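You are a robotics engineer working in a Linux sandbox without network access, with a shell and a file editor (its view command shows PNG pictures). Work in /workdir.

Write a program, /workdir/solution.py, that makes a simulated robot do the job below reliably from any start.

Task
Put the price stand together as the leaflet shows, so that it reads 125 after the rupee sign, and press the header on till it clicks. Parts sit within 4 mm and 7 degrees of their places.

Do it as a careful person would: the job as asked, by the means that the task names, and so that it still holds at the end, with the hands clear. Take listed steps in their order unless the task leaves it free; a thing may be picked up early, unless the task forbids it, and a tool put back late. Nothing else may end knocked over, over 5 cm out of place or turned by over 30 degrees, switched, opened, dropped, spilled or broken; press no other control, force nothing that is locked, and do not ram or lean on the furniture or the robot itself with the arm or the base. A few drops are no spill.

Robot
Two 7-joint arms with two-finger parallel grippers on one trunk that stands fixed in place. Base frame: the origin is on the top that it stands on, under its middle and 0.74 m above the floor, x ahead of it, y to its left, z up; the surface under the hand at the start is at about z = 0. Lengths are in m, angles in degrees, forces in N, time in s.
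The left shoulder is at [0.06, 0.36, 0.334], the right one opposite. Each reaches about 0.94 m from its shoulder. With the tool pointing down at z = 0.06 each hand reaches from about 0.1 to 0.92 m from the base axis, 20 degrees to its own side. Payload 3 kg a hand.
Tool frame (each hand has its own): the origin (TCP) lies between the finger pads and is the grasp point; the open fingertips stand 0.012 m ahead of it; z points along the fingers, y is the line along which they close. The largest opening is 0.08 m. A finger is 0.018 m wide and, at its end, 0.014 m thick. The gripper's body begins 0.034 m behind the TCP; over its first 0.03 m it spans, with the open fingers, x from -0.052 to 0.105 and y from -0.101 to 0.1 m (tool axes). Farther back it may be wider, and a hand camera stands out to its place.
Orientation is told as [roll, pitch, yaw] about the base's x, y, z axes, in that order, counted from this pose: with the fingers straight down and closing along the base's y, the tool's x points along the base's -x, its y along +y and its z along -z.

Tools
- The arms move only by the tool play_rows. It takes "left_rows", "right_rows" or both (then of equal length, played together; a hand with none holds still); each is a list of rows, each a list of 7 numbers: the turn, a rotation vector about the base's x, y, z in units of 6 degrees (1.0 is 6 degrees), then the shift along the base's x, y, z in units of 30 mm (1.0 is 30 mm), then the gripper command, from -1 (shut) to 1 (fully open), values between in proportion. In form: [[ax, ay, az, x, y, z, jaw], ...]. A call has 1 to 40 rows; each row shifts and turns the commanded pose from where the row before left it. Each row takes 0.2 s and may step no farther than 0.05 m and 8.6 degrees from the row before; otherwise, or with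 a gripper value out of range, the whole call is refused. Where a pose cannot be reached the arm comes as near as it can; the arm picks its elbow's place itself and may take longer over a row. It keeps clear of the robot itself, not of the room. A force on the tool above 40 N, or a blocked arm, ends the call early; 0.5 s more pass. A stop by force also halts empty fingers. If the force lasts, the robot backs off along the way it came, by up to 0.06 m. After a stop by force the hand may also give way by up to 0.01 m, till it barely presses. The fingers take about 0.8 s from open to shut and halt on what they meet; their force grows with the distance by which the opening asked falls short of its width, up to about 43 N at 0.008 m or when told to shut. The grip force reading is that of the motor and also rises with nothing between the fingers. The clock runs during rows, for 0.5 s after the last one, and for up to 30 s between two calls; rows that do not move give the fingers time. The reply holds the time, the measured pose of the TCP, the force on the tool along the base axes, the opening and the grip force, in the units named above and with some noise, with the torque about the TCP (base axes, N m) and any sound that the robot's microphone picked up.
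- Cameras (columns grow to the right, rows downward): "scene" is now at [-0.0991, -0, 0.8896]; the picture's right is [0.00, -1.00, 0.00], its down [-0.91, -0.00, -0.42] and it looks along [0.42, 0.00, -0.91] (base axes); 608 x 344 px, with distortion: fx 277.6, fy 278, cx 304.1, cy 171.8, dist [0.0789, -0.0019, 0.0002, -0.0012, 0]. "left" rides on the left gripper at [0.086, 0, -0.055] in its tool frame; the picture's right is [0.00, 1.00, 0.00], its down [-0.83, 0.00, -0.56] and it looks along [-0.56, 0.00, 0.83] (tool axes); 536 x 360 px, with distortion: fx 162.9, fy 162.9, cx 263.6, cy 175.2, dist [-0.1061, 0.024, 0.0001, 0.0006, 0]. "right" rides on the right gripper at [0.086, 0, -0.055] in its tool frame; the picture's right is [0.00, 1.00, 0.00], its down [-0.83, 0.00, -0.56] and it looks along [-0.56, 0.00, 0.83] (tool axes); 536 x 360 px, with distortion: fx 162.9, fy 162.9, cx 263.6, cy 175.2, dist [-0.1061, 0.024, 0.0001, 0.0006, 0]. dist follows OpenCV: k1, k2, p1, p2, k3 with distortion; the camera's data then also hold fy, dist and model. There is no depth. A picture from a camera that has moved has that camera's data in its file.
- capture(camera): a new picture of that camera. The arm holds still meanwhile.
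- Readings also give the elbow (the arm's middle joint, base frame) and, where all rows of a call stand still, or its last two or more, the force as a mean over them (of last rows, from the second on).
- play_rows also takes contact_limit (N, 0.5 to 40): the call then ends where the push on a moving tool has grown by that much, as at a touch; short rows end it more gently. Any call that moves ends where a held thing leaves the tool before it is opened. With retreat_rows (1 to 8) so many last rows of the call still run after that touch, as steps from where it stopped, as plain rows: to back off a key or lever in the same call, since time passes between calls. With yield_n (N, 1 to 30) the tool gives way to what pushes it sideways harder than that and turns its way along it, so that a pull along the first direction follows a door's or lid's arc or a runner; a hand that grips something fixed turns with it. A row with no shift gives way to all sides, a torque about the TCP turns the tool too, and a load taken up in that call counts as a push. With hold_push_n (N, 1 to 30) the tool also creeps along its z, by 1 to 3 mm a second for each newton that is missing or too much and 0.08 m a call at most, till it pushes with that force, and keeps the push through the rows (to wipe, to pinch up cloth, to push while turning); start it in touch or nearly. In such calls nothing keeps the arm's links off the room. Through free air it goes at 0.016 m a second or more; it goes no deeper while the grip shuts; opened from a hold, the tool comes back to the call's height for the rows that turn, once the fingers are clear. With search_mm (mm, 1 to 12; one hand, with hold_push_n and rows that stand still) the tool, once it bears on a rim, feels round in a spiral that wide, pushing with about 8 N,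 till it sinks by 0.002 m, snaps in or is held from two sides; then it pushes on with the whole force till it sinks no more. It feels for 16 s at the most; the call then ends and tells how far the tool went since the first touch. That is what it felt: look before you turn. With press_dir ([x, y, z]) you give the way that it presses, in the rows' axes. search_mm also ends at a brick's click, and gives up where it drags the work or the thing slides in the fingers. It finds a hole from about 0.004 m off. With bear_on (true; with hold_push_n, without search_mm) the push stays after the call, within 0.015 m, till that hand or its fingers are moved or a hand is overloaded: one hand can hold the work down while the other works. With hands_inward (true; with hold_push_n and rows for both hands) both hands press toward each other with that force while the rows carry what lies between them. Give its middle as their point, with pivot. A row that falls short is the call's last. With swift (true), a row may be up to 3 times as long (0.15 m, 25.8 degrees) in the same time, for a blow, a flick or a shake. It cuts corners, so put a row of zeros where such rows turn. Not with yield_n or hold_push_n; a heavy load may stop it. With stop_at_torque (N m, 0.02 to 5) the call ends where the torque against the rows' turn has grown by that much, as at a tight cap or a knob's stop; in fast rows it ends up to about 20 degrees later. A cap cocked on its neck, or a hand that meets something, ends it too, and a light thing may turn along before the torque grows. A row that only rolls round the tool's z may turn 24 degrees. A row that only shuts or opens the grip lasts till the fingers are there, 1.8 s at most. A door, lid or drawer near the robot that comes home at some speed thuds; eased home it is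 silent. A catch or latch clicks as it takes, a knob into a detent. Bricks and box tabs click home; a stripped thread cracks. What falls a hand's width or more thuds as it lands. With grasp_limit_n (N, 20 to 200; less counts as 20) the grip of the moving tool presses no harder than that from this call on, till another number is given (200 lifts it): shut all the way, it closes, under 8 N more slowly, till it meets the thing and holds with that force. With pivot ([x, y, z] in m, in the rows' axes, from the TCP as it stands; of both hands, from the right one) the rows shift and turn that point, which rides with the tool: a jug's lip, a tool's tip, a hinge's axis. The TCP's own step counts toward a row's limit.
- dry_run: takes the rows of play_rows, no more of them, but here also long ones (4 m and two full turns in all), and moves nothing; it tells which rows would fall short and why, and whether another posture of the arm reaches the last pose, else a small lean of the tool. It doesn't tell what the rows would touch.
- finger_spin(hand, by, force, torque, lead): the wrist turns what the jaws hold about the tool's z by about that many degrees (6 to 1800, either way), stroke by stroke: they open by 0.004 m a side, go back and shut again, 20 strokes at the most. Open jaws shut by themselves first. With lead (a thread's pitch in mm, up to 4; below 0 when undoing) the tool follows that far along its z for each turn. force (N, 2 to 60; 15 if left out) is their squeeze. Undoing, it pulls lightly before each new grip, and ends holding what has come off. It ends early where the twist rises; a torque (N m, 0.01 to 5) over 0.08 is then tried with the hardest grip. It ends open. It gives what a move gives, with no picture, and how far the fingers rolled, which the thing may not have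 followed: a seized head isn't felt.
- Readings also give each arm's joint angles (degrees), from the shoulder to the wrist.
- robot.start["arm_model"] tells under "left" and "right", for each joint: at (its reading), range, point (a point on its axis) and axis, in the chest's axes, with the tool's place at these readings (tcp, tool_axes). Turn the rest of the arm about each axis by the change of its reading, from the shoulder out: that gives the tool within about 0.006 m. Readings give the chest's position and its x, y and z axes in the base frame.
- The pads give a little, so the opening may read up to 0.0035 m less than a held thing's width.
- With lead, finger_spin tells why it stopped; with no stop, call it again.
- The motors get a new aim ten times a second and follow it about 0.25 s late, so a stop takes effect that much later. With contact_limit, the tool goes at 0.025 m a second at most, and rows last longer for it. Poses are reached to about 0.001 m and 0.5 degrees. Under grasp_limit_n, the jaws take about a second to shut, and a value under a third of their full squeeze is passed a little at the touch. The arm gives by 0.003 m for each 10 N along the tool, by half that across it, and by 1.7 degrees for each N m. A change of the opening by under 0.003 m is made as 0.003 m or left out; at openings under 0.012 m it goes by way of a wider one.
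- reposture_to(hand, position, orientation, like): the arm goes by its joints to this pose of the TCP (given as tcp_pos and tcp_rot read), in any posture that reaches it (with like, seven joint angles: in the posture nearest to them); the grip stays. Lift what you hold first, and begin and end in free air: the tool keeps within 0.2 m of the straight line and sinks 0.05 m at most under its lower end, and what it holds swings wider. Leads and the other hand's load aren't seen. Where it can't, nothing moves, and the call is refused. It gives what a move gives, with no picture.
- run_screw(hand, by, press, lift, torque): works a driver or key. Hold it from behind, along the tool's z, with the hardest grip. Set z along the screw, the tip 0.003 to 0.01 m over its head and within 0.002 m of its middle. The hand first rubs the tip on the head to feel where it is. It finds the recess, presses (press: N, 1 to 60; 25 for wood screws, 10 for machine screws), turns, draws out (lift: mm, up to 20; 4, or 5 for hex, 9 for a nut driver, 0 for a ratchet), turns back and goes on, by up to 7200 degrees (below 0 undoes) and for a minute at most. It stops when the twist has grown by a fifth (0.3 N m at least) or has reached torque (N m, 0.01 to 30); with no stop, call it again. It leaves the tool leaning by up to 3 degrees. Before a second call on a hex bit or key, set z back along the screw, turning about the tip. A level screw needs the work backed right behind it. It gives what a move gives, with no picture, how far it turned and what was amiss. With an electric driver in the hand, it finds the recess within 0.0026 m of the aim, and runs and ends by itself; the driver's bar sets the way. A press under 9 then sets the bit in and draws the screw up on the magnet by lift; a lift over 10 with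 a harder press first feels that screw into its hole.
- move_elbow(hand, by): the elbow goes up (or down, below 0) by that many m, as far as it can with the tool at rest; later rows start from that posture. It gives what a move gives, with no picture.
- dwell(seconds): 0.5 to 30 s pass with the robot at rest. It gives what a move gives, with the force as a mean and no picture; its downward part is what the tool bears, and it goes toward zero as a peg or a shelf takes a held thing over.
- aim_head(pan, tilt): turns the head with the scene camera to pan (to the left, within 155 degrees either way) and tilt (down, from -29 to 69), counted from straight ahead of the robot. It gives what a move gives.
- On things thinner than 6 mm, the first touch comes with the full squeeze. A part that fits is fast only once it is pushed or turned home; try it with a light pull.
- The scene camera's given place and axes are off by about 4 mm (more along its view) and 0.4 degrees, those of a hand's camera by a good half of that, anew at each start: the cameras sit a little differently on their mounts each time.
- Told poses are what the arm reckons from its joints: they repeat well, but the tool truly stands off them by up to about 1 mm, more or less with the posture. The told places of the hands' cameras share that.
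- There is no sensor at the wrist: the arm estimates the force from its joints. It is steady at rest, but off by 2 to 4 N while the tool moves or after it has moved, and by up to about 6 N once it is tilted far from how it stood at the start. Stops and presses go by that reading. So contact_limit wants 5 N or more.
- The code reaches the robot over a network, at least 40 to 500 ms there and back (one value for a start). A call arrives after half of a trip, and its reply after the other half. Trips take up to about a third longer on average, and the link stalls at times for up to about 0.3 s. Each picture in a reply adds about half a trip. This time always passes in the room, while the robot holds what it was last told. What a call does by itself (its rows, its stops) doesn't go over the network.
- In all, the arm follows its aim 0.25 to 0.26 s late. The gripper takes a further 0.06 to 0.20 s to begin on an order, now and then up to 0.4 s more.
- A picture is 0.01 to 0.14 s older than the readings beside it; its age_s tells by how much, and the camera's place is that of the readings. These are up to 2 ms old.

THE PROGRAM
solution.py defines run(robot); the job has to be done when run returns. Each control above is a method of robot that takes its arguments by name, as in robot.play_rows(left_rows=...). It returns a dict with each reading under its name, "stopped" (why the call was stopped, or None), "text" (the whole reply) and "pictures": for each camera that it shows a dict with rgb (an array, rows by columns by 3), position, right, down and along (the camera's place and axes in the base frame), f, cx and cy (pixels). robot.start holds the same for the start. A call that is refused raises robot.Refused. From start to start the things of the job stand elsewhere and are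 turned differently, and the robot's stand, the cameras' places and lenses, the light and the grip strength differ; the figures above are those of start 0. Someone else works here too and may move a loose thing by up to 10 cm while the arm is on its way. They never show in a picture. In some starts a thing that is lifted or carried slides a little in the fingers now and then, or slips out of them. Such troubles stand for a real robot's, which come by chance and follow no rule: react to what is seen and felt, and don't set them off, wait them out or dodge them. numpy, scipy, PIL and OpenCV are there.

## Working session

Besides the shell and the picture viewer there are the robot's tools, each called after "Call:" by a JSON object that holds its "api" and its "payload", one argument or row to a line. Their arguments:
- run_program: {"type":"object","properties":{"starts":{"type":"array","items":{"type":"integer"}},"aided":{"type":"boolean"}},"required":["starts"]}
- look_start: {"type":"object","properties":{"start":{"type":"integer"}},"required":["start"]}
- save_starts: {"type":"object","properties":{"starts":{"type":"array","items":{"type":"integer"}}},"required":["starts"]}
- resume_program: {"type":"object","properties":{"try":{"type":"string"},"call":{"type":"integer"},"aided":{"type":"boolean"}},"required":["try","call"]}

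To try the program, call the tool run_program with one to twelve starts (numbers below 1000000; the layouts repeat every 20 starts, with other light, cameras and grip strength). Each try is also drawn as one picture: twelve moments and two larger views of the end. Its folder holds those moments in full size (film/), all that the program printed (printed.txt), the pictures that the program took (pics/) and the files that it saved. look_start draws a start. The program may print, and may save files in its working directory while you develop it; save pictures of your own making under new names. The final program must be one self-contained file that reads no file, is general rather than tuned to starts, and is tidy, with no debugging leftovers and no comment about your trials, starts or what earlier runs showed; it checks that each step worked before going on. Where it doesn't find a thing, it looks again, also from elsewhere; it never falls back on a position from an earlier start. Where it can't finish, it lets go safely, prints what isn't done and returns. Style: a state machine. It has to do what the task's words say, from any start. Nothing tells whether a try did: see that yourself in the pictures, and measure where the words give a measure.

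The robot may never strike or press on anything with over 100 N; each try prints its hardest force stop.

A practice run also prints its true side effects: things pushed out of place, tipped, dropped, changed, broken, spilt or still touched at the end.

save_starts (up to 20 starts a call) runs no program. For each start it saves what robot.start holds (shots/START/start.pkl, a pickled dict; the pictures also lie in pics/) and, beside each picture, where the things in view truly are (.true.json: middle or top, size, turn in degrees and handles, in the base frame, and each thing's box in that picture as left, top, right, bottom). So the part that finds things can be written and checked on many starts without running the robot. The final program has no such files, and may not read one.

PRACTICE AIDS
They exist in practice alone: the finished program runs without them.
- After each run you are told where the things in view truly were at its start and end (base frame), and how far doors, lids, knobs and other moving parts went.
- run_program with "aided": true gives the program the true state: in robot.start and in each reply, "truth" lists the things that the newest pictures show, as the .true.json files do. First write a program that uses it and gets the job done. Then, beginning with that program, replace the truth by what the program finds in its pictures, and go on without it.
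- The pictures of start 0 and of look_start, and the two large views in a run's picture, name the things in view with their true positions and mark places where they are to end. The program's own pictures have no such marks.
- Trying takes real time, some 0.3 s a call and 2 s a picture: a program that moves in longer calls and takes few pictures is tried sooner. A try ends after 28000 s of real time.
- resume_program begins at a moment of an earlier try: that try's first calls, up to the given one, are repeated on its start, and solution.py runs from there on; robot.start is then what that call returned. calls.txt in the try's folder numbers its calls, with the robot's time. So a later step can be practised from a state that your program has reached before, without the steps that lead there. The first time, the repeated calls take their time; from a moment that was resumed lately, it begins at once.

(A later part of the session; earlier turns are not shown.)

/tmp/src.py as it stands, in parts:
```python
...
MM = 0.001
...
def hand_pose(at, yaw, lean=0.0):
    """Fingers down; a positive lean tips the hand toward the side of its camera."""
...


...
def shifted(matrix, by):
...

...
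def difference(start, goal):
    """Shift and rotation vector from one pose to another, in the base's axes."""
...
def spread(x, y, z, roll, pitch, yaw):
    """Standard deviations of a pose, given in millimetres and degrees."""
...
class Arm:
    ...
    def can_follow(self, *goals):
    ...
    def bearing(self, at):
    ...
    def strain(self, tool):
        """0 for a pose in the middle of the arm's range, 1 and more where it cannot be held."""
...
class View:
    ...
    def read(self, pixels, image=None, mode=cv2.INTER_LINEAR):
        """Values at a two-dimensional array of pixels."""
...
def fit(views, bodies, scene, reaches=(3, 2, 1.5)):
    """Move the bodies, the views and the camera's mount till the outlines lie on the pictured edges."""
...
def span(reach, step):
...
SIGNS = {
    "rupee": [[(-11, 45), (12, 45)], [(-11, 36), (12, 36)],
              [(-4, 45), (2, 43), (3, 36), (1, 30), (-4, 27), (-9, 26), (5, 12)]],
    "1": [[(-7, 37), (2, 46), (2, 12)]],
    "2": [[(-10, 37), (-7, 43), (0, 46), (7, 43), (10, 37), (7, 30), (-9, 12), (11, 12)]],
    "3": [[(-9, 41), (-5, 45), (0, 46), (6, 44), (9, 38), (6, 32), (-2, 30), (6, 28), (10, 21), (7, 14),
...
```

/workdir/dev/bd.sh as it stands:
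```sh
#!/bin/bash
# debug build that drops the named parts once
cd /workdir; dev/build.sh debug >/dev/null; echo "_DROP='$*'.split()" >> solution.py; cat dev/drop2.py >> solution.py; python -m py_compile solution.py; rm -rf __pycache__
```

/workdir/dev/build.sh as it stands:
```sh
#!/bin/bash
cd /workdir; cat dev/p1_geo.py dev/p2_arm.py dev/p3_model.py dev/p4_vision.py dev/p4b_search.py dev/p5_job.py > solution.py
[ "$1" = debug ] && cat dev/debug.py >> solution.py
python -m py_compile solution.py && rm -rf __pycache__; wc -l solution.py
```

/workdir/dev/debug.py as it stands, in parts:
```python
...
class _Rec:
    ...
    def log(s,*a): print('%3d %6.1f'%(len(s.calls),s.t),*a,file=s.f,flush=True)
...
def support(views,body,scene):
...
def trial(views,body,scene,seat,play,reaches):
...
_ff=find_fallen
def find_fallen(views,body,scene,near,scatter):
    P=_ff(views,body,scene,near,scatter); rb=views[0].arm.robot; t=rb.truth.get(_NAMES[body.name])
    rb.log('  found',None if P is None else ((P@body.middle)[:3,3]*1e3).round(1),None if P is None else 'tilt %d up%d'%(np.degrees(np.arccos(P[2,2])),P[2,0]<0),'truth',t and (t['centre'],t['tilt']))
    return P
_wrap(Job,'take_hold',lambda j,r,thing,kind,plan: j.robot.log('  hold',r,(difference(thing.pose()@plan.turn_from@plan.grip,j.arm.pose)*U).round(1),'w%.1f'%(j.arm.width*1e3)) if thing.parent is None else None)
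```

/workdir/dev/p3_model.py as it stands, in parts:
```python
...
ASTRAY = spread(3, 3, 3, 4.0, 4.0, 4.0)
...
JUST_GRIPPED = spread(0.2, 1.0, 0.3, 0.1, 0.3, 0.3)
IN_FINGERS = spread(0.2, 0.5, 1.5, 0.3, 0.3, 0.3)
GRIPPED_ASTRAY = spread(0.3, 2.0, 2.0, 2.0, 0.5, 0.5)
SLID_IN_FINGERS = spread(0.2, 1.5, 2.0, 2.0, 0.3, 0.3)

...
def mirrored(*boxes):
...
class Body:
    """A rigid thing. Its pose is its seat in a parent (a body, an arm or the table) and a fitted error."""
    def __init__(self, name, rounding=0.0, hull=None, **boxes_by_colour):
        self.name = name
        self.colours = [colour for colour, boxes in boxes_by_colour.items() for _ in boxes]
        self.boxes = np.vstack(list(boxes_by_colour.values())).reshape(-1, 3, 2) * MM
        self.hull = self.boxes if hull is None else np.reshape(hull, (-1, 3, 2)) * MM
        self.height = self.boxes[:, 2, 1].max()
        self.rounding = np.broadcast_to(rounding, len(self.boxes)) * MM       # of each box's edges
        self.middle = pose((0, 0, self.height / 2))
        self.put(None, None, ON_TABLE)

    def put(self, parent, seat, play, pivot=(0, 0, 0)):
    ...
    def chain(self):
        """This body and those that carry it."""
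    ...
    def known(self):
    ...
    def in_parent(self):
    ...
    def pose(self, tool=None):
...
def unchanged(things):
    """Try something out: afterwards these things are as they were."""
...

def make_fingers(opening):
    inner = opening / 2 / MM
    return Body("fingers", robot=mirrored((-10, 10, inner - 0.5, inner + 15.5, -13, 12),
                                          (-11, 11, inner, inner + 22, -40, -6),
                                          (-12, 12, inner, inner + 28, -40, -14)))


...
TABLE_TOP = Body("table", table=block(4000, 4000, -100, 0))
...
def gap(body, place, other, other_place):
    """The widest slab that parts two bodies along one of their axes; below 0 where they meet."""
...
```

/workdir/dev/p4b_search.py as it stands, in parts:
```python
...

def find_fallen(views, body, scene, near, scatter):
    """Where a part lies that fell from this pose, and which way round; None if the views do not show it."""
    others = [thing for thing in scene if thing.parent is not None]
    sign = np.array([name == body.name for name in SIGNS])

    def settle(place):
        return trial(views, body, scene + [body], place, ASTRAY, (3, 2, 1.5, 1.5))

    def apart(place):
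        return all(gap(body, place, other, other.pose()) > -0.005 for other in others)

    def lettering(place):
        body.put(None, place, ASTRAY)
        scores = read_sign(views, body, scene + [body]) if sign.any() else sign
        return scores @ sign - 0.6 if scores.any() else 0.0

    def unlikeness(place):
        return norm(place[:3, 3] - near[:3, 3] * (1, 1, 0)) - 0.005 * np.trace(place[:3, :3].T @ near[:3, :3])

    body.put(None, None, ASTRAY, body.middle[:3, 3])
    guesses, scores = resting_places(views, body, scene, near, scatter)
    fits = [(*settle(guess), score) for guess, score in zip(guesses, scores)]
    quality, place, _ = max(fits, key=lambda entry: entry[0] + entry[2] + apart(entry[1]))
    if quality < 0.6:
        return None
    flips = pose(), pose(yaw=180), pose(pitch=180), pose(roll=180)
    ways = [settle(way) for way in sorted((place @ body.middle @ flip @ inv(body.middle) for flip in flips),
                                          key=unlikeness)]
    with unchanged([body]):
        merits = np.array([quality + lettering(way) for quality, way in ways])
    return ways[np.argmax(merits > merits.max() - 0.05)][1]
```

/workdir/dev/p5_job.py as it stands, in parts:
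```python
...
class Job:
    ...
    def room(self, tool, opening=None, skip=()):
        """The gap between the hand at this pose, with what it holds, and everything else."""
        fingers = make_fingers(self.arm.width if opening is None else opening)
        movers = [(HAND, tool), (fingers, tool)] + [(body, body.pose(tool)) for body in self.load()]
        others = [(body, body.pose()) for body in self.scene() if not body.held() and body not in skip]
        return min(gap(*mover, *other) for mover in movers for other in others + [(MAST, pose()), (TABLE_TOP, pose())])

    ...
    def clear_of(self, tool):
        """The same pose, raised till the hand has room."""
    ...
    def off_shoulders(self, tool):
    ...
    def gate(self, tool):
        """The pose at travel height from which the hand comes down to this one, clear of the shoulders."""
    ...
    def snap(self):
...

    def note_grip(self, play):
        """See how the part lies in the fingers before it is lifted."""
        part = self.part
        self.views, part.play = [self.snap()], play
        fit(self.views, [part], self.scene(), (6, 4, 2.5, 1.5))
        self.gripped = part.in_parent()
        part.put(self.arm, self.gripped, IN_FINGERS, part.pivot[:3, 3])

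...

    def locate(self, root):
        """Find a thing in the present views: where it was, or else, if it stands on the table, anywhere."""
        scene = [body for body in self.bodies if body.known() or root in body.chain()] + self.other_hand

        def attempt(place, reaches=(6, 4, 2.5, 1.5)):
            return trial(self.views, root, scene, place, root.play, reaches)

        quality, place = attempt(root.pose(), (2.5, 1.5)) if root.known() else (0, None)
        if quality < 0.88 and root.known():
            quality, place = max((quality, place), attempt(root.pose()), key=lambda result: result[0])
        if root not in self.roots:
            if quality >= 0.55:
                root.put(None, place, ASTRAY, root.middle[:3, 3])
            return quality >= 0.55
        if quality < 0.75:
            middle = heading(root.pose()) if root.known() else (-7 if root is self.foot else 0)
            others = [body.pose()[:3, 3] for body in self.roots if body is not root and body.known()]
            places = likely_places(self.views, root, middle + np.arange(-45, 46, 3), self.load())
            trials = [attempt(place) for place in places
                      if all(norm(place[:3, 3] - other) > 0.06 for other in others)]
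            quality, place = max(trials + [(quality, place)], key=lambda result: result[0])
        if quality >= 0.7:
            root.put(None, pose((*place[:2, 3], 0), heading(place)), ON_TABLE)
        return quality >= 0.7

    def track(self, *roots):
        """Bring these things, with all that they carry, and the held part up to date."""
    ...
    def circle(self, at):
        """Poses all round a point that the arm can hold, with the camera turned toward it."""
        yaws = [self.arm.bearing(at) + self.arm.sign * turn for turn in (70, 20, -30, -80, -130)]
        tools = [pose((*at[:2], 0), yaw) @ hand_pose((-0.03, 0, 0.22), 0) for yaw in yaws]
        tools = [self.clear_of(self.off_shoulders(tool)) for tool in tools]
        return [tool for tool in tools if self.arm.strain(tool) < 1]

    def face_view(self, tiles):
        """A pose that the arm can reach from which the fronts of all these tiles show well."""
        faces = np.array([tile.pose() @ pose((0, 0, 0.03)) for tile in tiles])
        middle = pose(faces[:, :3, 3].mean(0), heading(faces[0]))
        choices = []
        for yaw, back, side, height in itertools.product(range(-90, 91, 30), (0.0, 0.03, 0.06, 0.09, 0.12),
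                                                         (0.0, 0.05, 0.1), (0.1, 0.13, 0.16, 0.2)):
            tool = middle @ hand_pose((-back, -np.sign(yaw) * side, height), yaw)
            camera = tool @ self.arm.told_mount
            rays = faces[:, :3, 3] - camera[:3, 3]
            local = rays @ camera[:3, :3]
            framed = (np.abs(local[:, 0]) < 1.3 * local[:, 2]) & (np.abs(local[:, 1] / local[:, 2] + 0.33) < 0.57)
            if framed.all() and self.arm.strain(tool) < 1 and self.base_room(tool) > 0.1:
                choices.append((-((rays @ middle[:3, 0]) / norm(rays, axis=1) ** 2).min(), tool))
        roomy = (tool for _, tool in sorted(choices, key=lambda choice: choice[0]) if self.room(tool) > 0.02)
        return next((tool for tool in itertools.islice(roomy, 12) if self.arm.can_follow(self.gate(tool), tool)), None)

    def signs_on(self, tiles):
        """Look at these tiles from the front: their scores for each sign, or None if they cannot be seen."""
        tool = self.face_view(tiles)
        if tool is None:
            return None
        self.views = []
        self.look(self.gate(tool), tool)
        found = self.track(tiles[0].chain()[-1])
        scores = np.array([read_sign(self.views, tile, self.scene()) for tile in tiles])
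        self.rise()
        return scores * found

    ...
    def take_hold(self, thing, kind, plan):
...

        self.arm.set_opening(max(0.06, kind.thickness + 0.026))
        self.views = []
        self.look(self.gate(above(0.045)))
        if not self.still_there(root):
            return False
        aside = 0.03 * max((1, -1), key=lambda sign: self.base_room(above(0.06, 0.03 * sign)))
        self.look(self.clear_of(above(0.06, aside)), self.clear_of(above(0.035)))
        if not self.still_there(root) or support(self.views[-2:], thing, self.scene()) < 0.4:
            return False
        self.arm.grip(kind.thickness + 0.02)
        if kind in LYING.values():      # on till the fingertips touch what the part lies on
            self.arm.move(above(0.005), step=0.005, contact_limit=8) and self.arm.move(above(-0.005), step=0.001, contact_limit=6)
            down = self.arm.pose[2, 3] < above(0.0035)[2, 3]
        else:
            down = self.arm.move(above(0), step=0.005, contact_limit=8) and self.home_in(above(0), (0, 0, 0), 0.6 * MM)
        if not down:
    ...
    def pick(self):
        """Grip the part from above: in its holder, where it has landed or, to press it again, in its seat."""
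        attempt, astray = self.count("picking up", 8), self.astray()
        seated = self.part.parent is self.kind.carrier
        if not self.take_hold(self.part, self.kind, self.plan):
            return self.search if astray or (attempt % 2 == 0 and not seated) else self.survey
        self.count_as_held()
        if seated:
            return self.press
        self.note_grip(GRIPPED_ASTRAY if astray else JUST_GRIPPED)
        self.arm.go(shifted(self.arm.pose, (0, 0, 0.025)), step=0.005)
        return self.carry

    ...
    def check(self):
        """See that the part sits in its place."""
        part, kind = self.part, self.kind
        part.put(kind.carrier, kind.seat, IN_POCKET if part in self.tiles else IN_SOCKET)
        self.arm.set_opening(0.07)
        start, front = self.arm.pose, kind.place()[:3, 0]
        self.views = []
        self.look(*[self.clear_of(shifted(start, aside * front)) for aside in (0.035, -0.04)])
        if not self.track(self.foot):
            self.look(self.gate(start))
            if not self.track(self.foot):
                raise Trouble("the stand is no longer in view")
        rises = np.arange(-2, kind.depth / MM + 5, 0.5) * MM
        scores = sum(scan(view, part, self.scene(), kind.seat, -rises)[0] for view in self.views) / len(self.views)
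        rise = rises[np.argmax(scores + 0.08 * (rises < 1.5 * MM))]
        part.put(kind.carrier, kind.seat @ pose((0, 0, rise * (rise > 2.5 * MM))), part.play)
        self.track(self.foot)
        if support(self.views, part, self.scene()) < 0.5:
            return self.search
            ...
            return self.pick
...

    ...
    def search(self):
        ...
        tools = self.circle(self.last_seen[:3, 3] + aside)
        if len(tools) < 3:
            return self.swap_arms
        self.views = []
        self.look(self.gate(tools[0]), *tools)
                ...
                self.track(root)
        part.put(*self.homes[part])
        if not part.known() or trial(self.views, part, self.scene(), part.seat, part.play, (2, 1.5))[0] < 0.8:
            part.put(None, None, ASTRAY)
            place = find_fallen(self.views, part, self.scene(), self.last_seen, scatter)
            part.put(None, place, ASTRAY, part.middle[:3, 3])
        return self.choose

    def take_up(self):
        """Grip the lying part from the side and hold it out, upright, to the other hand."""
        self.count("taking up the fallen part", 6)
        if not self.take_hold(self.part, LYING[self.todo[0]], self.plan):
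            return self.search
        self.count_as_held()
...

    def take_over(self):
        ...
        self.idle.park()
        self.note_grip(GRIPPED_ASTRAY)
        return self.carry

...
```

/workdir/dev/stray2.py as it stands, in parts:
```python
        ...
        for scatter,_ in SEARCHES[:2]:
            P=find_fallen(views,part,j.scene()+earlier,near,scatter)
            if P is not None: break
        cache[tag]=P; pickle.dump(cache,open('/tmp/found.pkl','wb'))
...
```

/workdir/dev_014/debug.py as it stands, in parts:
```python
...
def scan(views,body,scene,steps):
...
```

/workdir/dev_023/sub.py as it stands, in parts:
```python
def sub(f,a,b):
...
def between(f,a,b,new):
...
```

View /tmp/a.png

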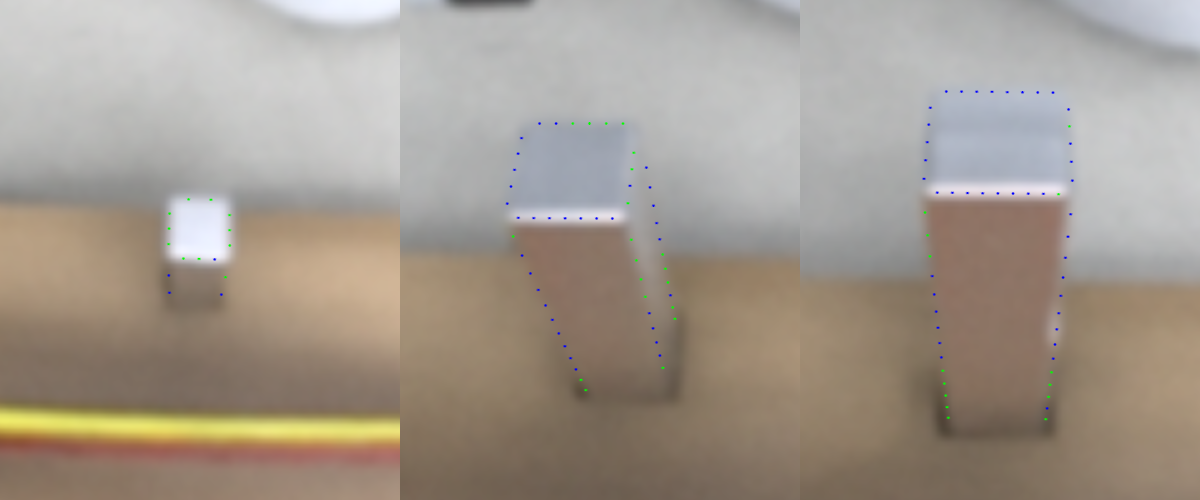

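```bash
cd /workdir; python - <<'E'
exec(open('/workdir/dev/sub.py').read())
f='p5_job.py'
sub('p3_model.py','''GRIPPED_ASTRAY = spread(0.3, 2.0, 2.0, 2.0, 0.5, 0.5)
SLID_IN_FINGERS = spread''','''LOOSELY_KNOWN = spread''')
sub('p3_model.py','''        self.middle = pose((0, 0, self.height / 2))
''','''        self.middle = pose((0, 0, self.height / 2))
        self.least_support = 0.32 if "metal" in self.colours else 0.52      # metal mirrors what is behind it
''')
between('p3_model.py','def make_fingers','TABLE_TOP','''def make_fingers(opening, colour="robot"):
    inner = opening / 2 / MM
    return Body("fingers", **{colour: mirrored((-10, 10, inner - 0.5, inner + 15.5, -13, 12),
                                               (-11, 11, inner, inner + 22, -40, -6),
                                               (-12, 12, inner, inner + 28, -40, -14))})


def make_hand():
    return Body("hand", grey=[(-33, 33, -101, 101, -130, -34), (-52, 105, -30, 30, -100, -34)])


HAND = make_hand()
LEAFLET = Body("leaflet", white=[(0, 50, -1000, 1000, 0, 297)])
''')
sub('p3_model.py','''def make_fingers(opening, colour="robot"):
    inner = opening / 2 / MM
    return Body("fingers", **{colour: mirrored((-10, 10, inner - 0.5, inner + 15.5, -13, 12),
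                                               (-11, 11, inner, inner + 22, -40, -6),
                                               (-12, 12, inner, inner + 28, -40, -14))})
''','''def make_fingers(opening):
    inner = opening / 2 / MM
    return Body("fingers", robot=mirrored((-10, 10, inner - 0.5, inner + 15.5, -13, 12),
                                          (-11, 11, inner, inner + 22, -40, -6),
                                          (-12, 12, inner, inner + 28, -40, -14)))
''')
between(f,'    def note_grip(self','    def locate(self','''    def note_grip(self, astray):
        """See how the part lies in the fingers before it is lifted."""
        part = self.part
        self.views, part.play = [self.snap()], LOOSELY_KNOWN if astray else JUST_GRIPPED
        fit(self.views, [part], self.scene(), (6, 4, 2.5, 1.5))
        self.gripped = part.in_parent()
        part.put(self.arm, self.gripped, LOOSELY_KNOWN if astray else IN_FINGERS, part.pivot[:3, 3])

    def follow_slide(self):
        """See whether the held part has sunk between the pads; if so, the older views no longer hold."""
        part, view, scene = self.part, self.views[-1], self.scene()
        off_centre, loose = abs(part.pivot[1, 3]) > 0.012, part.play is LOOSELY_KNOWN
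        start, rolls = part.in_parent() if loose else self.gripped, span(20, 1.0) if off_centre else (0.0,)
        scores, seats = scan(view, part, scene, start, np.arange(-2, 34, 0.5) * MM, rolls)
        moves = np.array([norm(difference(part.in_parent(), seat) * (1, 1, 1, 0.05, 0.05, 0.05)) for seat in seats])
        if scores.max() > scores[moves <= max(moves.min(), 1.5 * MM)].max() + 0.06:
            seat = seats[scores.argmax()]
            part.put(self.arm, seat, LOOSELY_KNOWN if off_centre or loose else IN_FINGERS, inv(seat)[:3, 3])
            self.views = [view]

''')
sub(f,'self.note_grip(GRIPPED_ASTRAY if astray else JUST_GRIPPED)','self.note_grip(astray)')
sub(f,'self.note_grip(GRIPPED_ASTRAY)','self.note_grip(True)')
sub(f,'''            if quality >= 0.55:
                root.put(None, place, ASTRAY, root.middle[:3, 3])
            return quality >= 0.55
''','''            if quality >= root.least_support:
                root.put(None, place, ASTRAY, root.middle[:3, 3])
            return quality >= root.least_support
''')
sub(f,'''support(self.views[-2:], thing, self.scene()) < 0.4:''','''support(self.views[-2:], thing, self.scene()) < thing.least_support:''')
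sub(f,'''        if support(self.views, part, self.scene()) < 0.5:''','''        if support(self.views, part, self.scene()) < part.least_support:''')
between(f,'        yaws = [self.arm.bearing(at)','    def face_view','''        leaflet, tools = pose((self.rack.pose()[0, 3] + 0.1, 0, 0), pitch=27), []
        for turn in (70, 20, -30, -80, -130):
            tool = pose((*at[:2], 0), self.arm.bearing(at) + self.arm.sign * turn) @ hand_pose((-0.03, 0, 0.17), 0)
            tool = self.clear_of(self.off_shoulders(tool))
            while gap(HAND, tool, LEAFLET, leaflet) < 0.01 or gap(make_fingers(0.08), tool, LEAFLET, leaflet) < 0.01:
                tool = shifted(tool, (0, 0, 0.01))
            if self.arm.strain(tool) < 1 and self.arm.can_follow(self.gate((tools + [tool])[0]), *tools, tool):
                tools.append(tool)
        return tools

''')
sub(f,'''        found = self.track(tiles[0].chain()[-1])
''','''        found = self.track(tiles[0].chain()[-1]) or bool(self.other_hand)
''')
between(f,'''        part.put(*self.homes[part])
''','    def take_up','''        part.put(*self.homes[part])
        at_home = trial(self.views, part, self.scene(), part.seat, part.play, (2, 1.5))[0] if part.known() else 0
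        if at_home < 0.8:
            part.put(None, None, ASTRAY)
            quality, place = find_fallen(self.views, part, self.scene(), self.last_seen, scatter)
            if at_home > max(part.least_support + 0.12, quality - 0.12):
                part.put(*self.homes[part])
            elif quality > part.least_support + 0.15:
                part.put(None, place, ASTRAY, part.middle[:3, 3])
        return self.choose

''')
sub(f,'''        if len(tools) < 3:
            return self.swap_arms
''','''        if len(tools) < 3:
            return self.swap_arms
''')
g='p4b_search.py'
between(g,'def find_fallen','    def lettering','''def find_fallen(views, body, scene, near, scatter):
    """The support and the pose of the likeliest place of a part that fell from this pose, the right way round."""
    sign = np.array([name == body.name for name in SIGNS])

    def settle(place):
        return trial(views, body, scene + [body], place, ASTRAY, (3, 2, 1.5, 1.5))

    def possible(place):
        return (gap(body, place, TABLE_TOP, pose()) > -0.004 and
                all(gap(body, place, other, other.pose()) > (-0.005 if other.parent else -0.014) for other in scene))

''')
between(g,'    fits = [(*settle(guess)',None,'''    fits = [(*settle(guess), score) for guess, score in zip(guesses, scores)]
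    quality, place, _ = max(fits, key=lambda entry: possible(entry[1]) * (entry[0] + entry[2]))
    flips = pose(), pose(yaw=180), pose(pitch=180), pose(roll=180)
    ways = [settle(way) for way in sorted((place @ body.middle @ flip @ inv(body.middle) for flip in flips),
                                          key=unlikeness)]
    with unchanged([body]):
        merits = np.array([quality + lettering(way) for quality, way in ways])
    quality, place = ways[np.argmax(merits > merits.max() - (0.25 if ways[0][1][2, 2] > 0.7 else 0.05))]
    return quality * possible(place), place


''')
sub('debug.py',"P=_ff(views,body,scene,near,scatter);","q,P=_ff(views,body,scene,near,scatter);")
sub('debug.py',"rb.log('  found',","rb.log('  found q%.2f'%q,")
sub('debug.py',"    return P\n","    return q,P\n")
sub('stray2.py','''            P=find_fallen(views,part,j.scene()+earlier,near,scatter)
            if P is not None: break''','''            q,P=find_fallen(views,part,j.scene()+earlier,near,scatter); print('q%.2f'%q,end=' ')
            if q>part.least_support+0.15: break
            P=None''')
E
dev/bd.sh stem frame tile header
```

```text
(no output)
```

Call:
{"api": "run_program", "payload": {
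  "starts": [164,160,171,177],
  "aided": true
}}

```text
start 164: the program ran to its end; ended at 680 s after 328 calls; force stops 0; side effects: none; picture: runs/026_start164/film.png
truly, at the start (base frame, m): price stand foot middle [0.302, 0.027, 0.023], turned -63.0 degrees; square stem middle [0.263, 0.298, 0.049], turned -87.0 degrees; price frame middle [0.396, 0.305, 0.057], turned -87.0 degrees; rupee sign tile middle [0.29, -0.205, 0.043], turned -90.0 degrees; figure one tile middle [0.36, -0.269, 0.065], turned -90.0 degrees; figure two tile middle [0.36, -0.141, 0.065], turned -90.0 degrees; figure five tile middle [0.29, -0.141, 0.043], turned -90.0 degrees; offer header middle [0.321, 0.301, 0.053], turned -87.0 degrees; price stand leaflet middle [0.559, 0.112, 0.133], turned -94.0 degrees; figure three tile middle [0.36, -0.205, 0.065], turned -90.0 degrees; tile holder middle [0.325, -0.205, 0.02], turned -90.0 degrees; figure seven tile middle [0.29, -0.269, 0.043], turned -90.0 degrees; parts holder middle [0.331, 0.301, 0.017], turned -87.0 degrees
truly, at the end (base frame, m): price stand foot middle [0.302, 0.027, 0.023], turned -63.0 degrees; square stem middle [0.302, 0.027, 0.057], turned -62.0 degrees; price frame middle [0.466, 0.327, 0.012], turned -98.0 degrees; rupee sign tile middle [0.29, -0.205, 0.043], turned -90.0 degrees; figure one tile middle [0.36, -0.269, 0.065], turned -90.0 degrees; figure two tile middle [0.36, -0.141, 0.065], turned -90.0 degrees; figure five tile middle [0.29, -0.141, 0.043], turned -90.0 degrees; offer header middle [0.318, 0.299, 0.053], turned -87.0 degrees; parts holder middle [0.327, 0.3, 0.017], turned -87.0 degrees; price stand leaflet middle [0.572, 0.108, 0.133], turned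 -98.0 degrees; rakhi packet middle [0.015, -0.675, 0.009], turned -87.0 degrees
Not done: frame, rupee, 1, 2, 5, header (taking up the fallen part did not succeed)

start 160: the program ran to its end; ended at 839 s after 563 calls; force stops 0; side effects: none; picture: runs/026_start160/film.png
truly, at the start (base frame, m): price stand foot middle [0.293, 0.029, 0.023], turned -23.0 degrees; square stem middle [0.213, 0.269, 0.049], turned -83.0 degrees; price frame middle [0.345, 0.285, 0.057], turned -83.0 degrees; rupee sign tile middle [0.235, -0.211, 0.043], turned -102.0 degrees; figure one tile middle [0.29, -0.289, 0.065], turned -102.0 degrees; figure two tile middle [0.317, -0.163, 0.065], turned -102.0 degrees; figure five tile middle [0.249, -0.149, 0.043], turned -102.0 degrees; offer header middle [0.271, 0.276, 0.053], turned -83.0 degrees; price stand leaflet middle [0.502, 0.031, 0.133], turned -90.0 degrees; figure three tile middle [0.303, -0.226, 0.065], turned -102.0 degrees; parts holder middle [0.281, 0.277, 0.017], turned -83.0 degrees; tile holder middle [0.269, -0.219, 0.02], turned -102.0 degrees; figure seven tile middle [0.221, -0.274, 0.043], turned -102.0 degrees
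truly, at the end (base frame, m): price stand foot middle [0.293, 0.029, 0.023], turned -23.0 degrees; square stem middle [0.293, 0.029, 0.057], turned -113.0 degrees; price frame middle [0.293, 0.029, 0.118], turned -113.0 degrees; rupee sign tile middle [0.322, 0.096, 0.142], turned -113.0 degrees; figure one tile middle [0.303, 0.052, 0.142], turned -113.0 degrees; figure two tile middle [0.284, 0.008, 0.142], turned -113.0 degrees; figure five tile middle [0.265, -0.037, 0.142], turned -113.0 degrees; offer header middle [0.293, 0.029, 0.192], turned -113.0 degrees; price stand leaflet middle [0.509, 0.028, 0.133], turned -92.0 degrees; parts holder middle [0.28, 0.277, 0.017], turned -83.0 degrees; figure three tile middle [0.303, -0.226, 0.065], turned -102.0 degrees; tile holder middle [0.269, -0.218, 0.02], turned -102.0 degrees; figure seven tile middle [0.214, -0.272, 0.043], turned -102.0 degrees
The stand reads: rupee 1 2 5

start 171: the program ran to its end; ended at 287 s after 196 calls; force stops 0; side effects: none; picture: runs/026_start171/film.png
truly, at the start (base frame, m): price stand foot middle [0.246, 0.025, 0.023], turned -51.0 degrees; square stem middle [0.21, 0.252, 0.049], turned -75.0 degrees; price frame middle [0.338, 0.286, 0.057], turned -75.0 degrees; rupee sign tile middle [0.218, -0.207, 0.043], turned -101.0 degrees; figure one tile middle [0.274, -0.284, 0.065], turned -101.0 degrees; figure two tile middle [0.299, -0.158, 0.065], turned -101.0 degrees; figure five tile middle [0.231, -0.145, 0.043], turned -101.0 degrees; offer header middle [0.266, 0.267, 0.053], turned -75.0 degrees; price stand leaflet middle [0.536, 0.003, 0.133], turned -93.0 degrees; figure three tile middle [0.287, -0.221, 0.065], turned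 -101.0 degrees; tile holder middle [0.252, -0.214, 0.02], turned -101.0 degrees; parts holder middle [0.275, 0.269, 0.017], turned -75.0 degrees; figure seven tile middle [0.205, -0.27, 0.043], turned -101.0 degrees
truly, at the end (base frame, m): price stand foot middle [0.246, 0.025, 0.023], turned -51.0 degrees; square stem middle [0.16, 0.246, 0.01], turned -159.0 degrees; price frame middle [0.338, 0.286, 0.057], turned -75.0 degrees; rupee sign tile middle [0.218, -0.207, 0.043], turned -101.0 degrees; figure one tile middle [0.274, -0.284, 0.065], turned -101.0 degrees; figure two tile middle [0.299, -0.158, 0.065], turned -101.0 degrees; figure five tile middle [0.231, -0.145, 0.043], turned -101.0 degrees; offer header middle [0.266, 0.267, 0.053], turned -75.0 degrees; parts holder middle [0.275, 0.269, 0.017], turned -75.0 degrees
Not done: stem, frame, rupee, 1, 2, 5, header (finding the part did not succeed)

start 177: the program ran to its end; ended at 1166 s after 783 calls; force stops 0; side effects: none; picture: runs/026_start177/film.png
truly, at the start (base frame, m): price stand foot middle [0.286, 0.063, 0.023], turned -165.0 degrees; square stem middle [0.26, 0.311, 0.049], turned -95.0 degrees; price frame middle [0.393, 0.299, 0.057], turned -95.0 degrees; rupee sign tile middle [0.264, -0.159, 0.043], turned -98.0 degrees; figure one tile middle [0.324, -0.232, 0.065], turned -98.0 degrees; figure two tile middle [0.342, -0.105, 0.065], turned -98.0 degrees; figure five tile middle [0.273, -0.095, 0.043], turned -98.0 degrees; offer header middle [0.318, 0.305, 0.053], turned -95.0 degrees; figure three tile middle [0.333, -0.169, 0.065], turned -98.0 degrees; price stand leaflet middle [0.583, 0.134, 0.133], turned -98.0 degrees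; tile holder middle [0.299, -0.164, 0.02], turned -98.0 degrees; figure seven tile middle [0.255, -0.222, 0.043], turned -98.0 degrees; parts holder middle [0.328, 0.304, 0.017], turned -95.0 degrees
truly, at the end (base frame, m): price stand foot middle [0.286, 0.066, 0.023], turned -166.0 degrees; square stem middle [0.286, 0.066, 0.057], turned -166.0 degrees; price frame middle [0.286, 0.066, 0.118], turned -76.0 degrees; rupee sign tile middle [0.269, 0.136, 0.142], turned -76.0 degrees; figure one tile middle [0.279, 0.09, 0.142], turned -76.0 degrees; figure two tile middle [0.292, 0.044, 0.142], turned -76.0 degrees; figure five tile middle [0.303, -0.004, 0.142], turned -76.0 degrees; offer header middle [0.372, 0.303, 0.033], turned -96.0 degrees; figure three tile middle [0.333, -0.169, 0.065], turned -98.0 degrees; figure seven tile middle [0.248, -0.221, 0.043], turned -98.0 degrees; tile holder middle [0.299, -0.164, 0.02], turned -98.0 degrees; price stand leaflet middle [0.583, 0.134, 0.133], turned -98.0 degrees; rakhi packet middle [0.015, -0.625, 0.009], turned -87.0 degrees
Not done: header (finding the part did not succeed)
```

```bash
cd /workdir && ls && ls dev && ls runs | tail -20
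```

```text
dev
dev_014
dev_015
dev_020
dev_023
dev_024
pics
runs
shots
solution.py
start0
ba.py
base.py
bd.sh
bias.py
build.sh
collect.py
debug.py
dims.py
drop.py
drop2.py
kin.py
layouts.py
lg.sh
mont.py
off.py
online.py
online.sh
p1_geo.py
p2_arm.py
p3_model.py
p4_vision.py
p4b_search.py
p5_job.py
pics.py
replay.py
slides.py
st.sh
stray.py
stray2.py
sub.py
vis0.py
zh.py
zoom.py
zz.py
023_start116
023_start118
023_start122
023_start128
023_start133
023_start136
023_start139
023_start159
024_start140
024_start141
024_start144
024_start151
024_start152
024_start157
025_start160
025_start164
026_start160
026_start164
026_start171
026_start177
```

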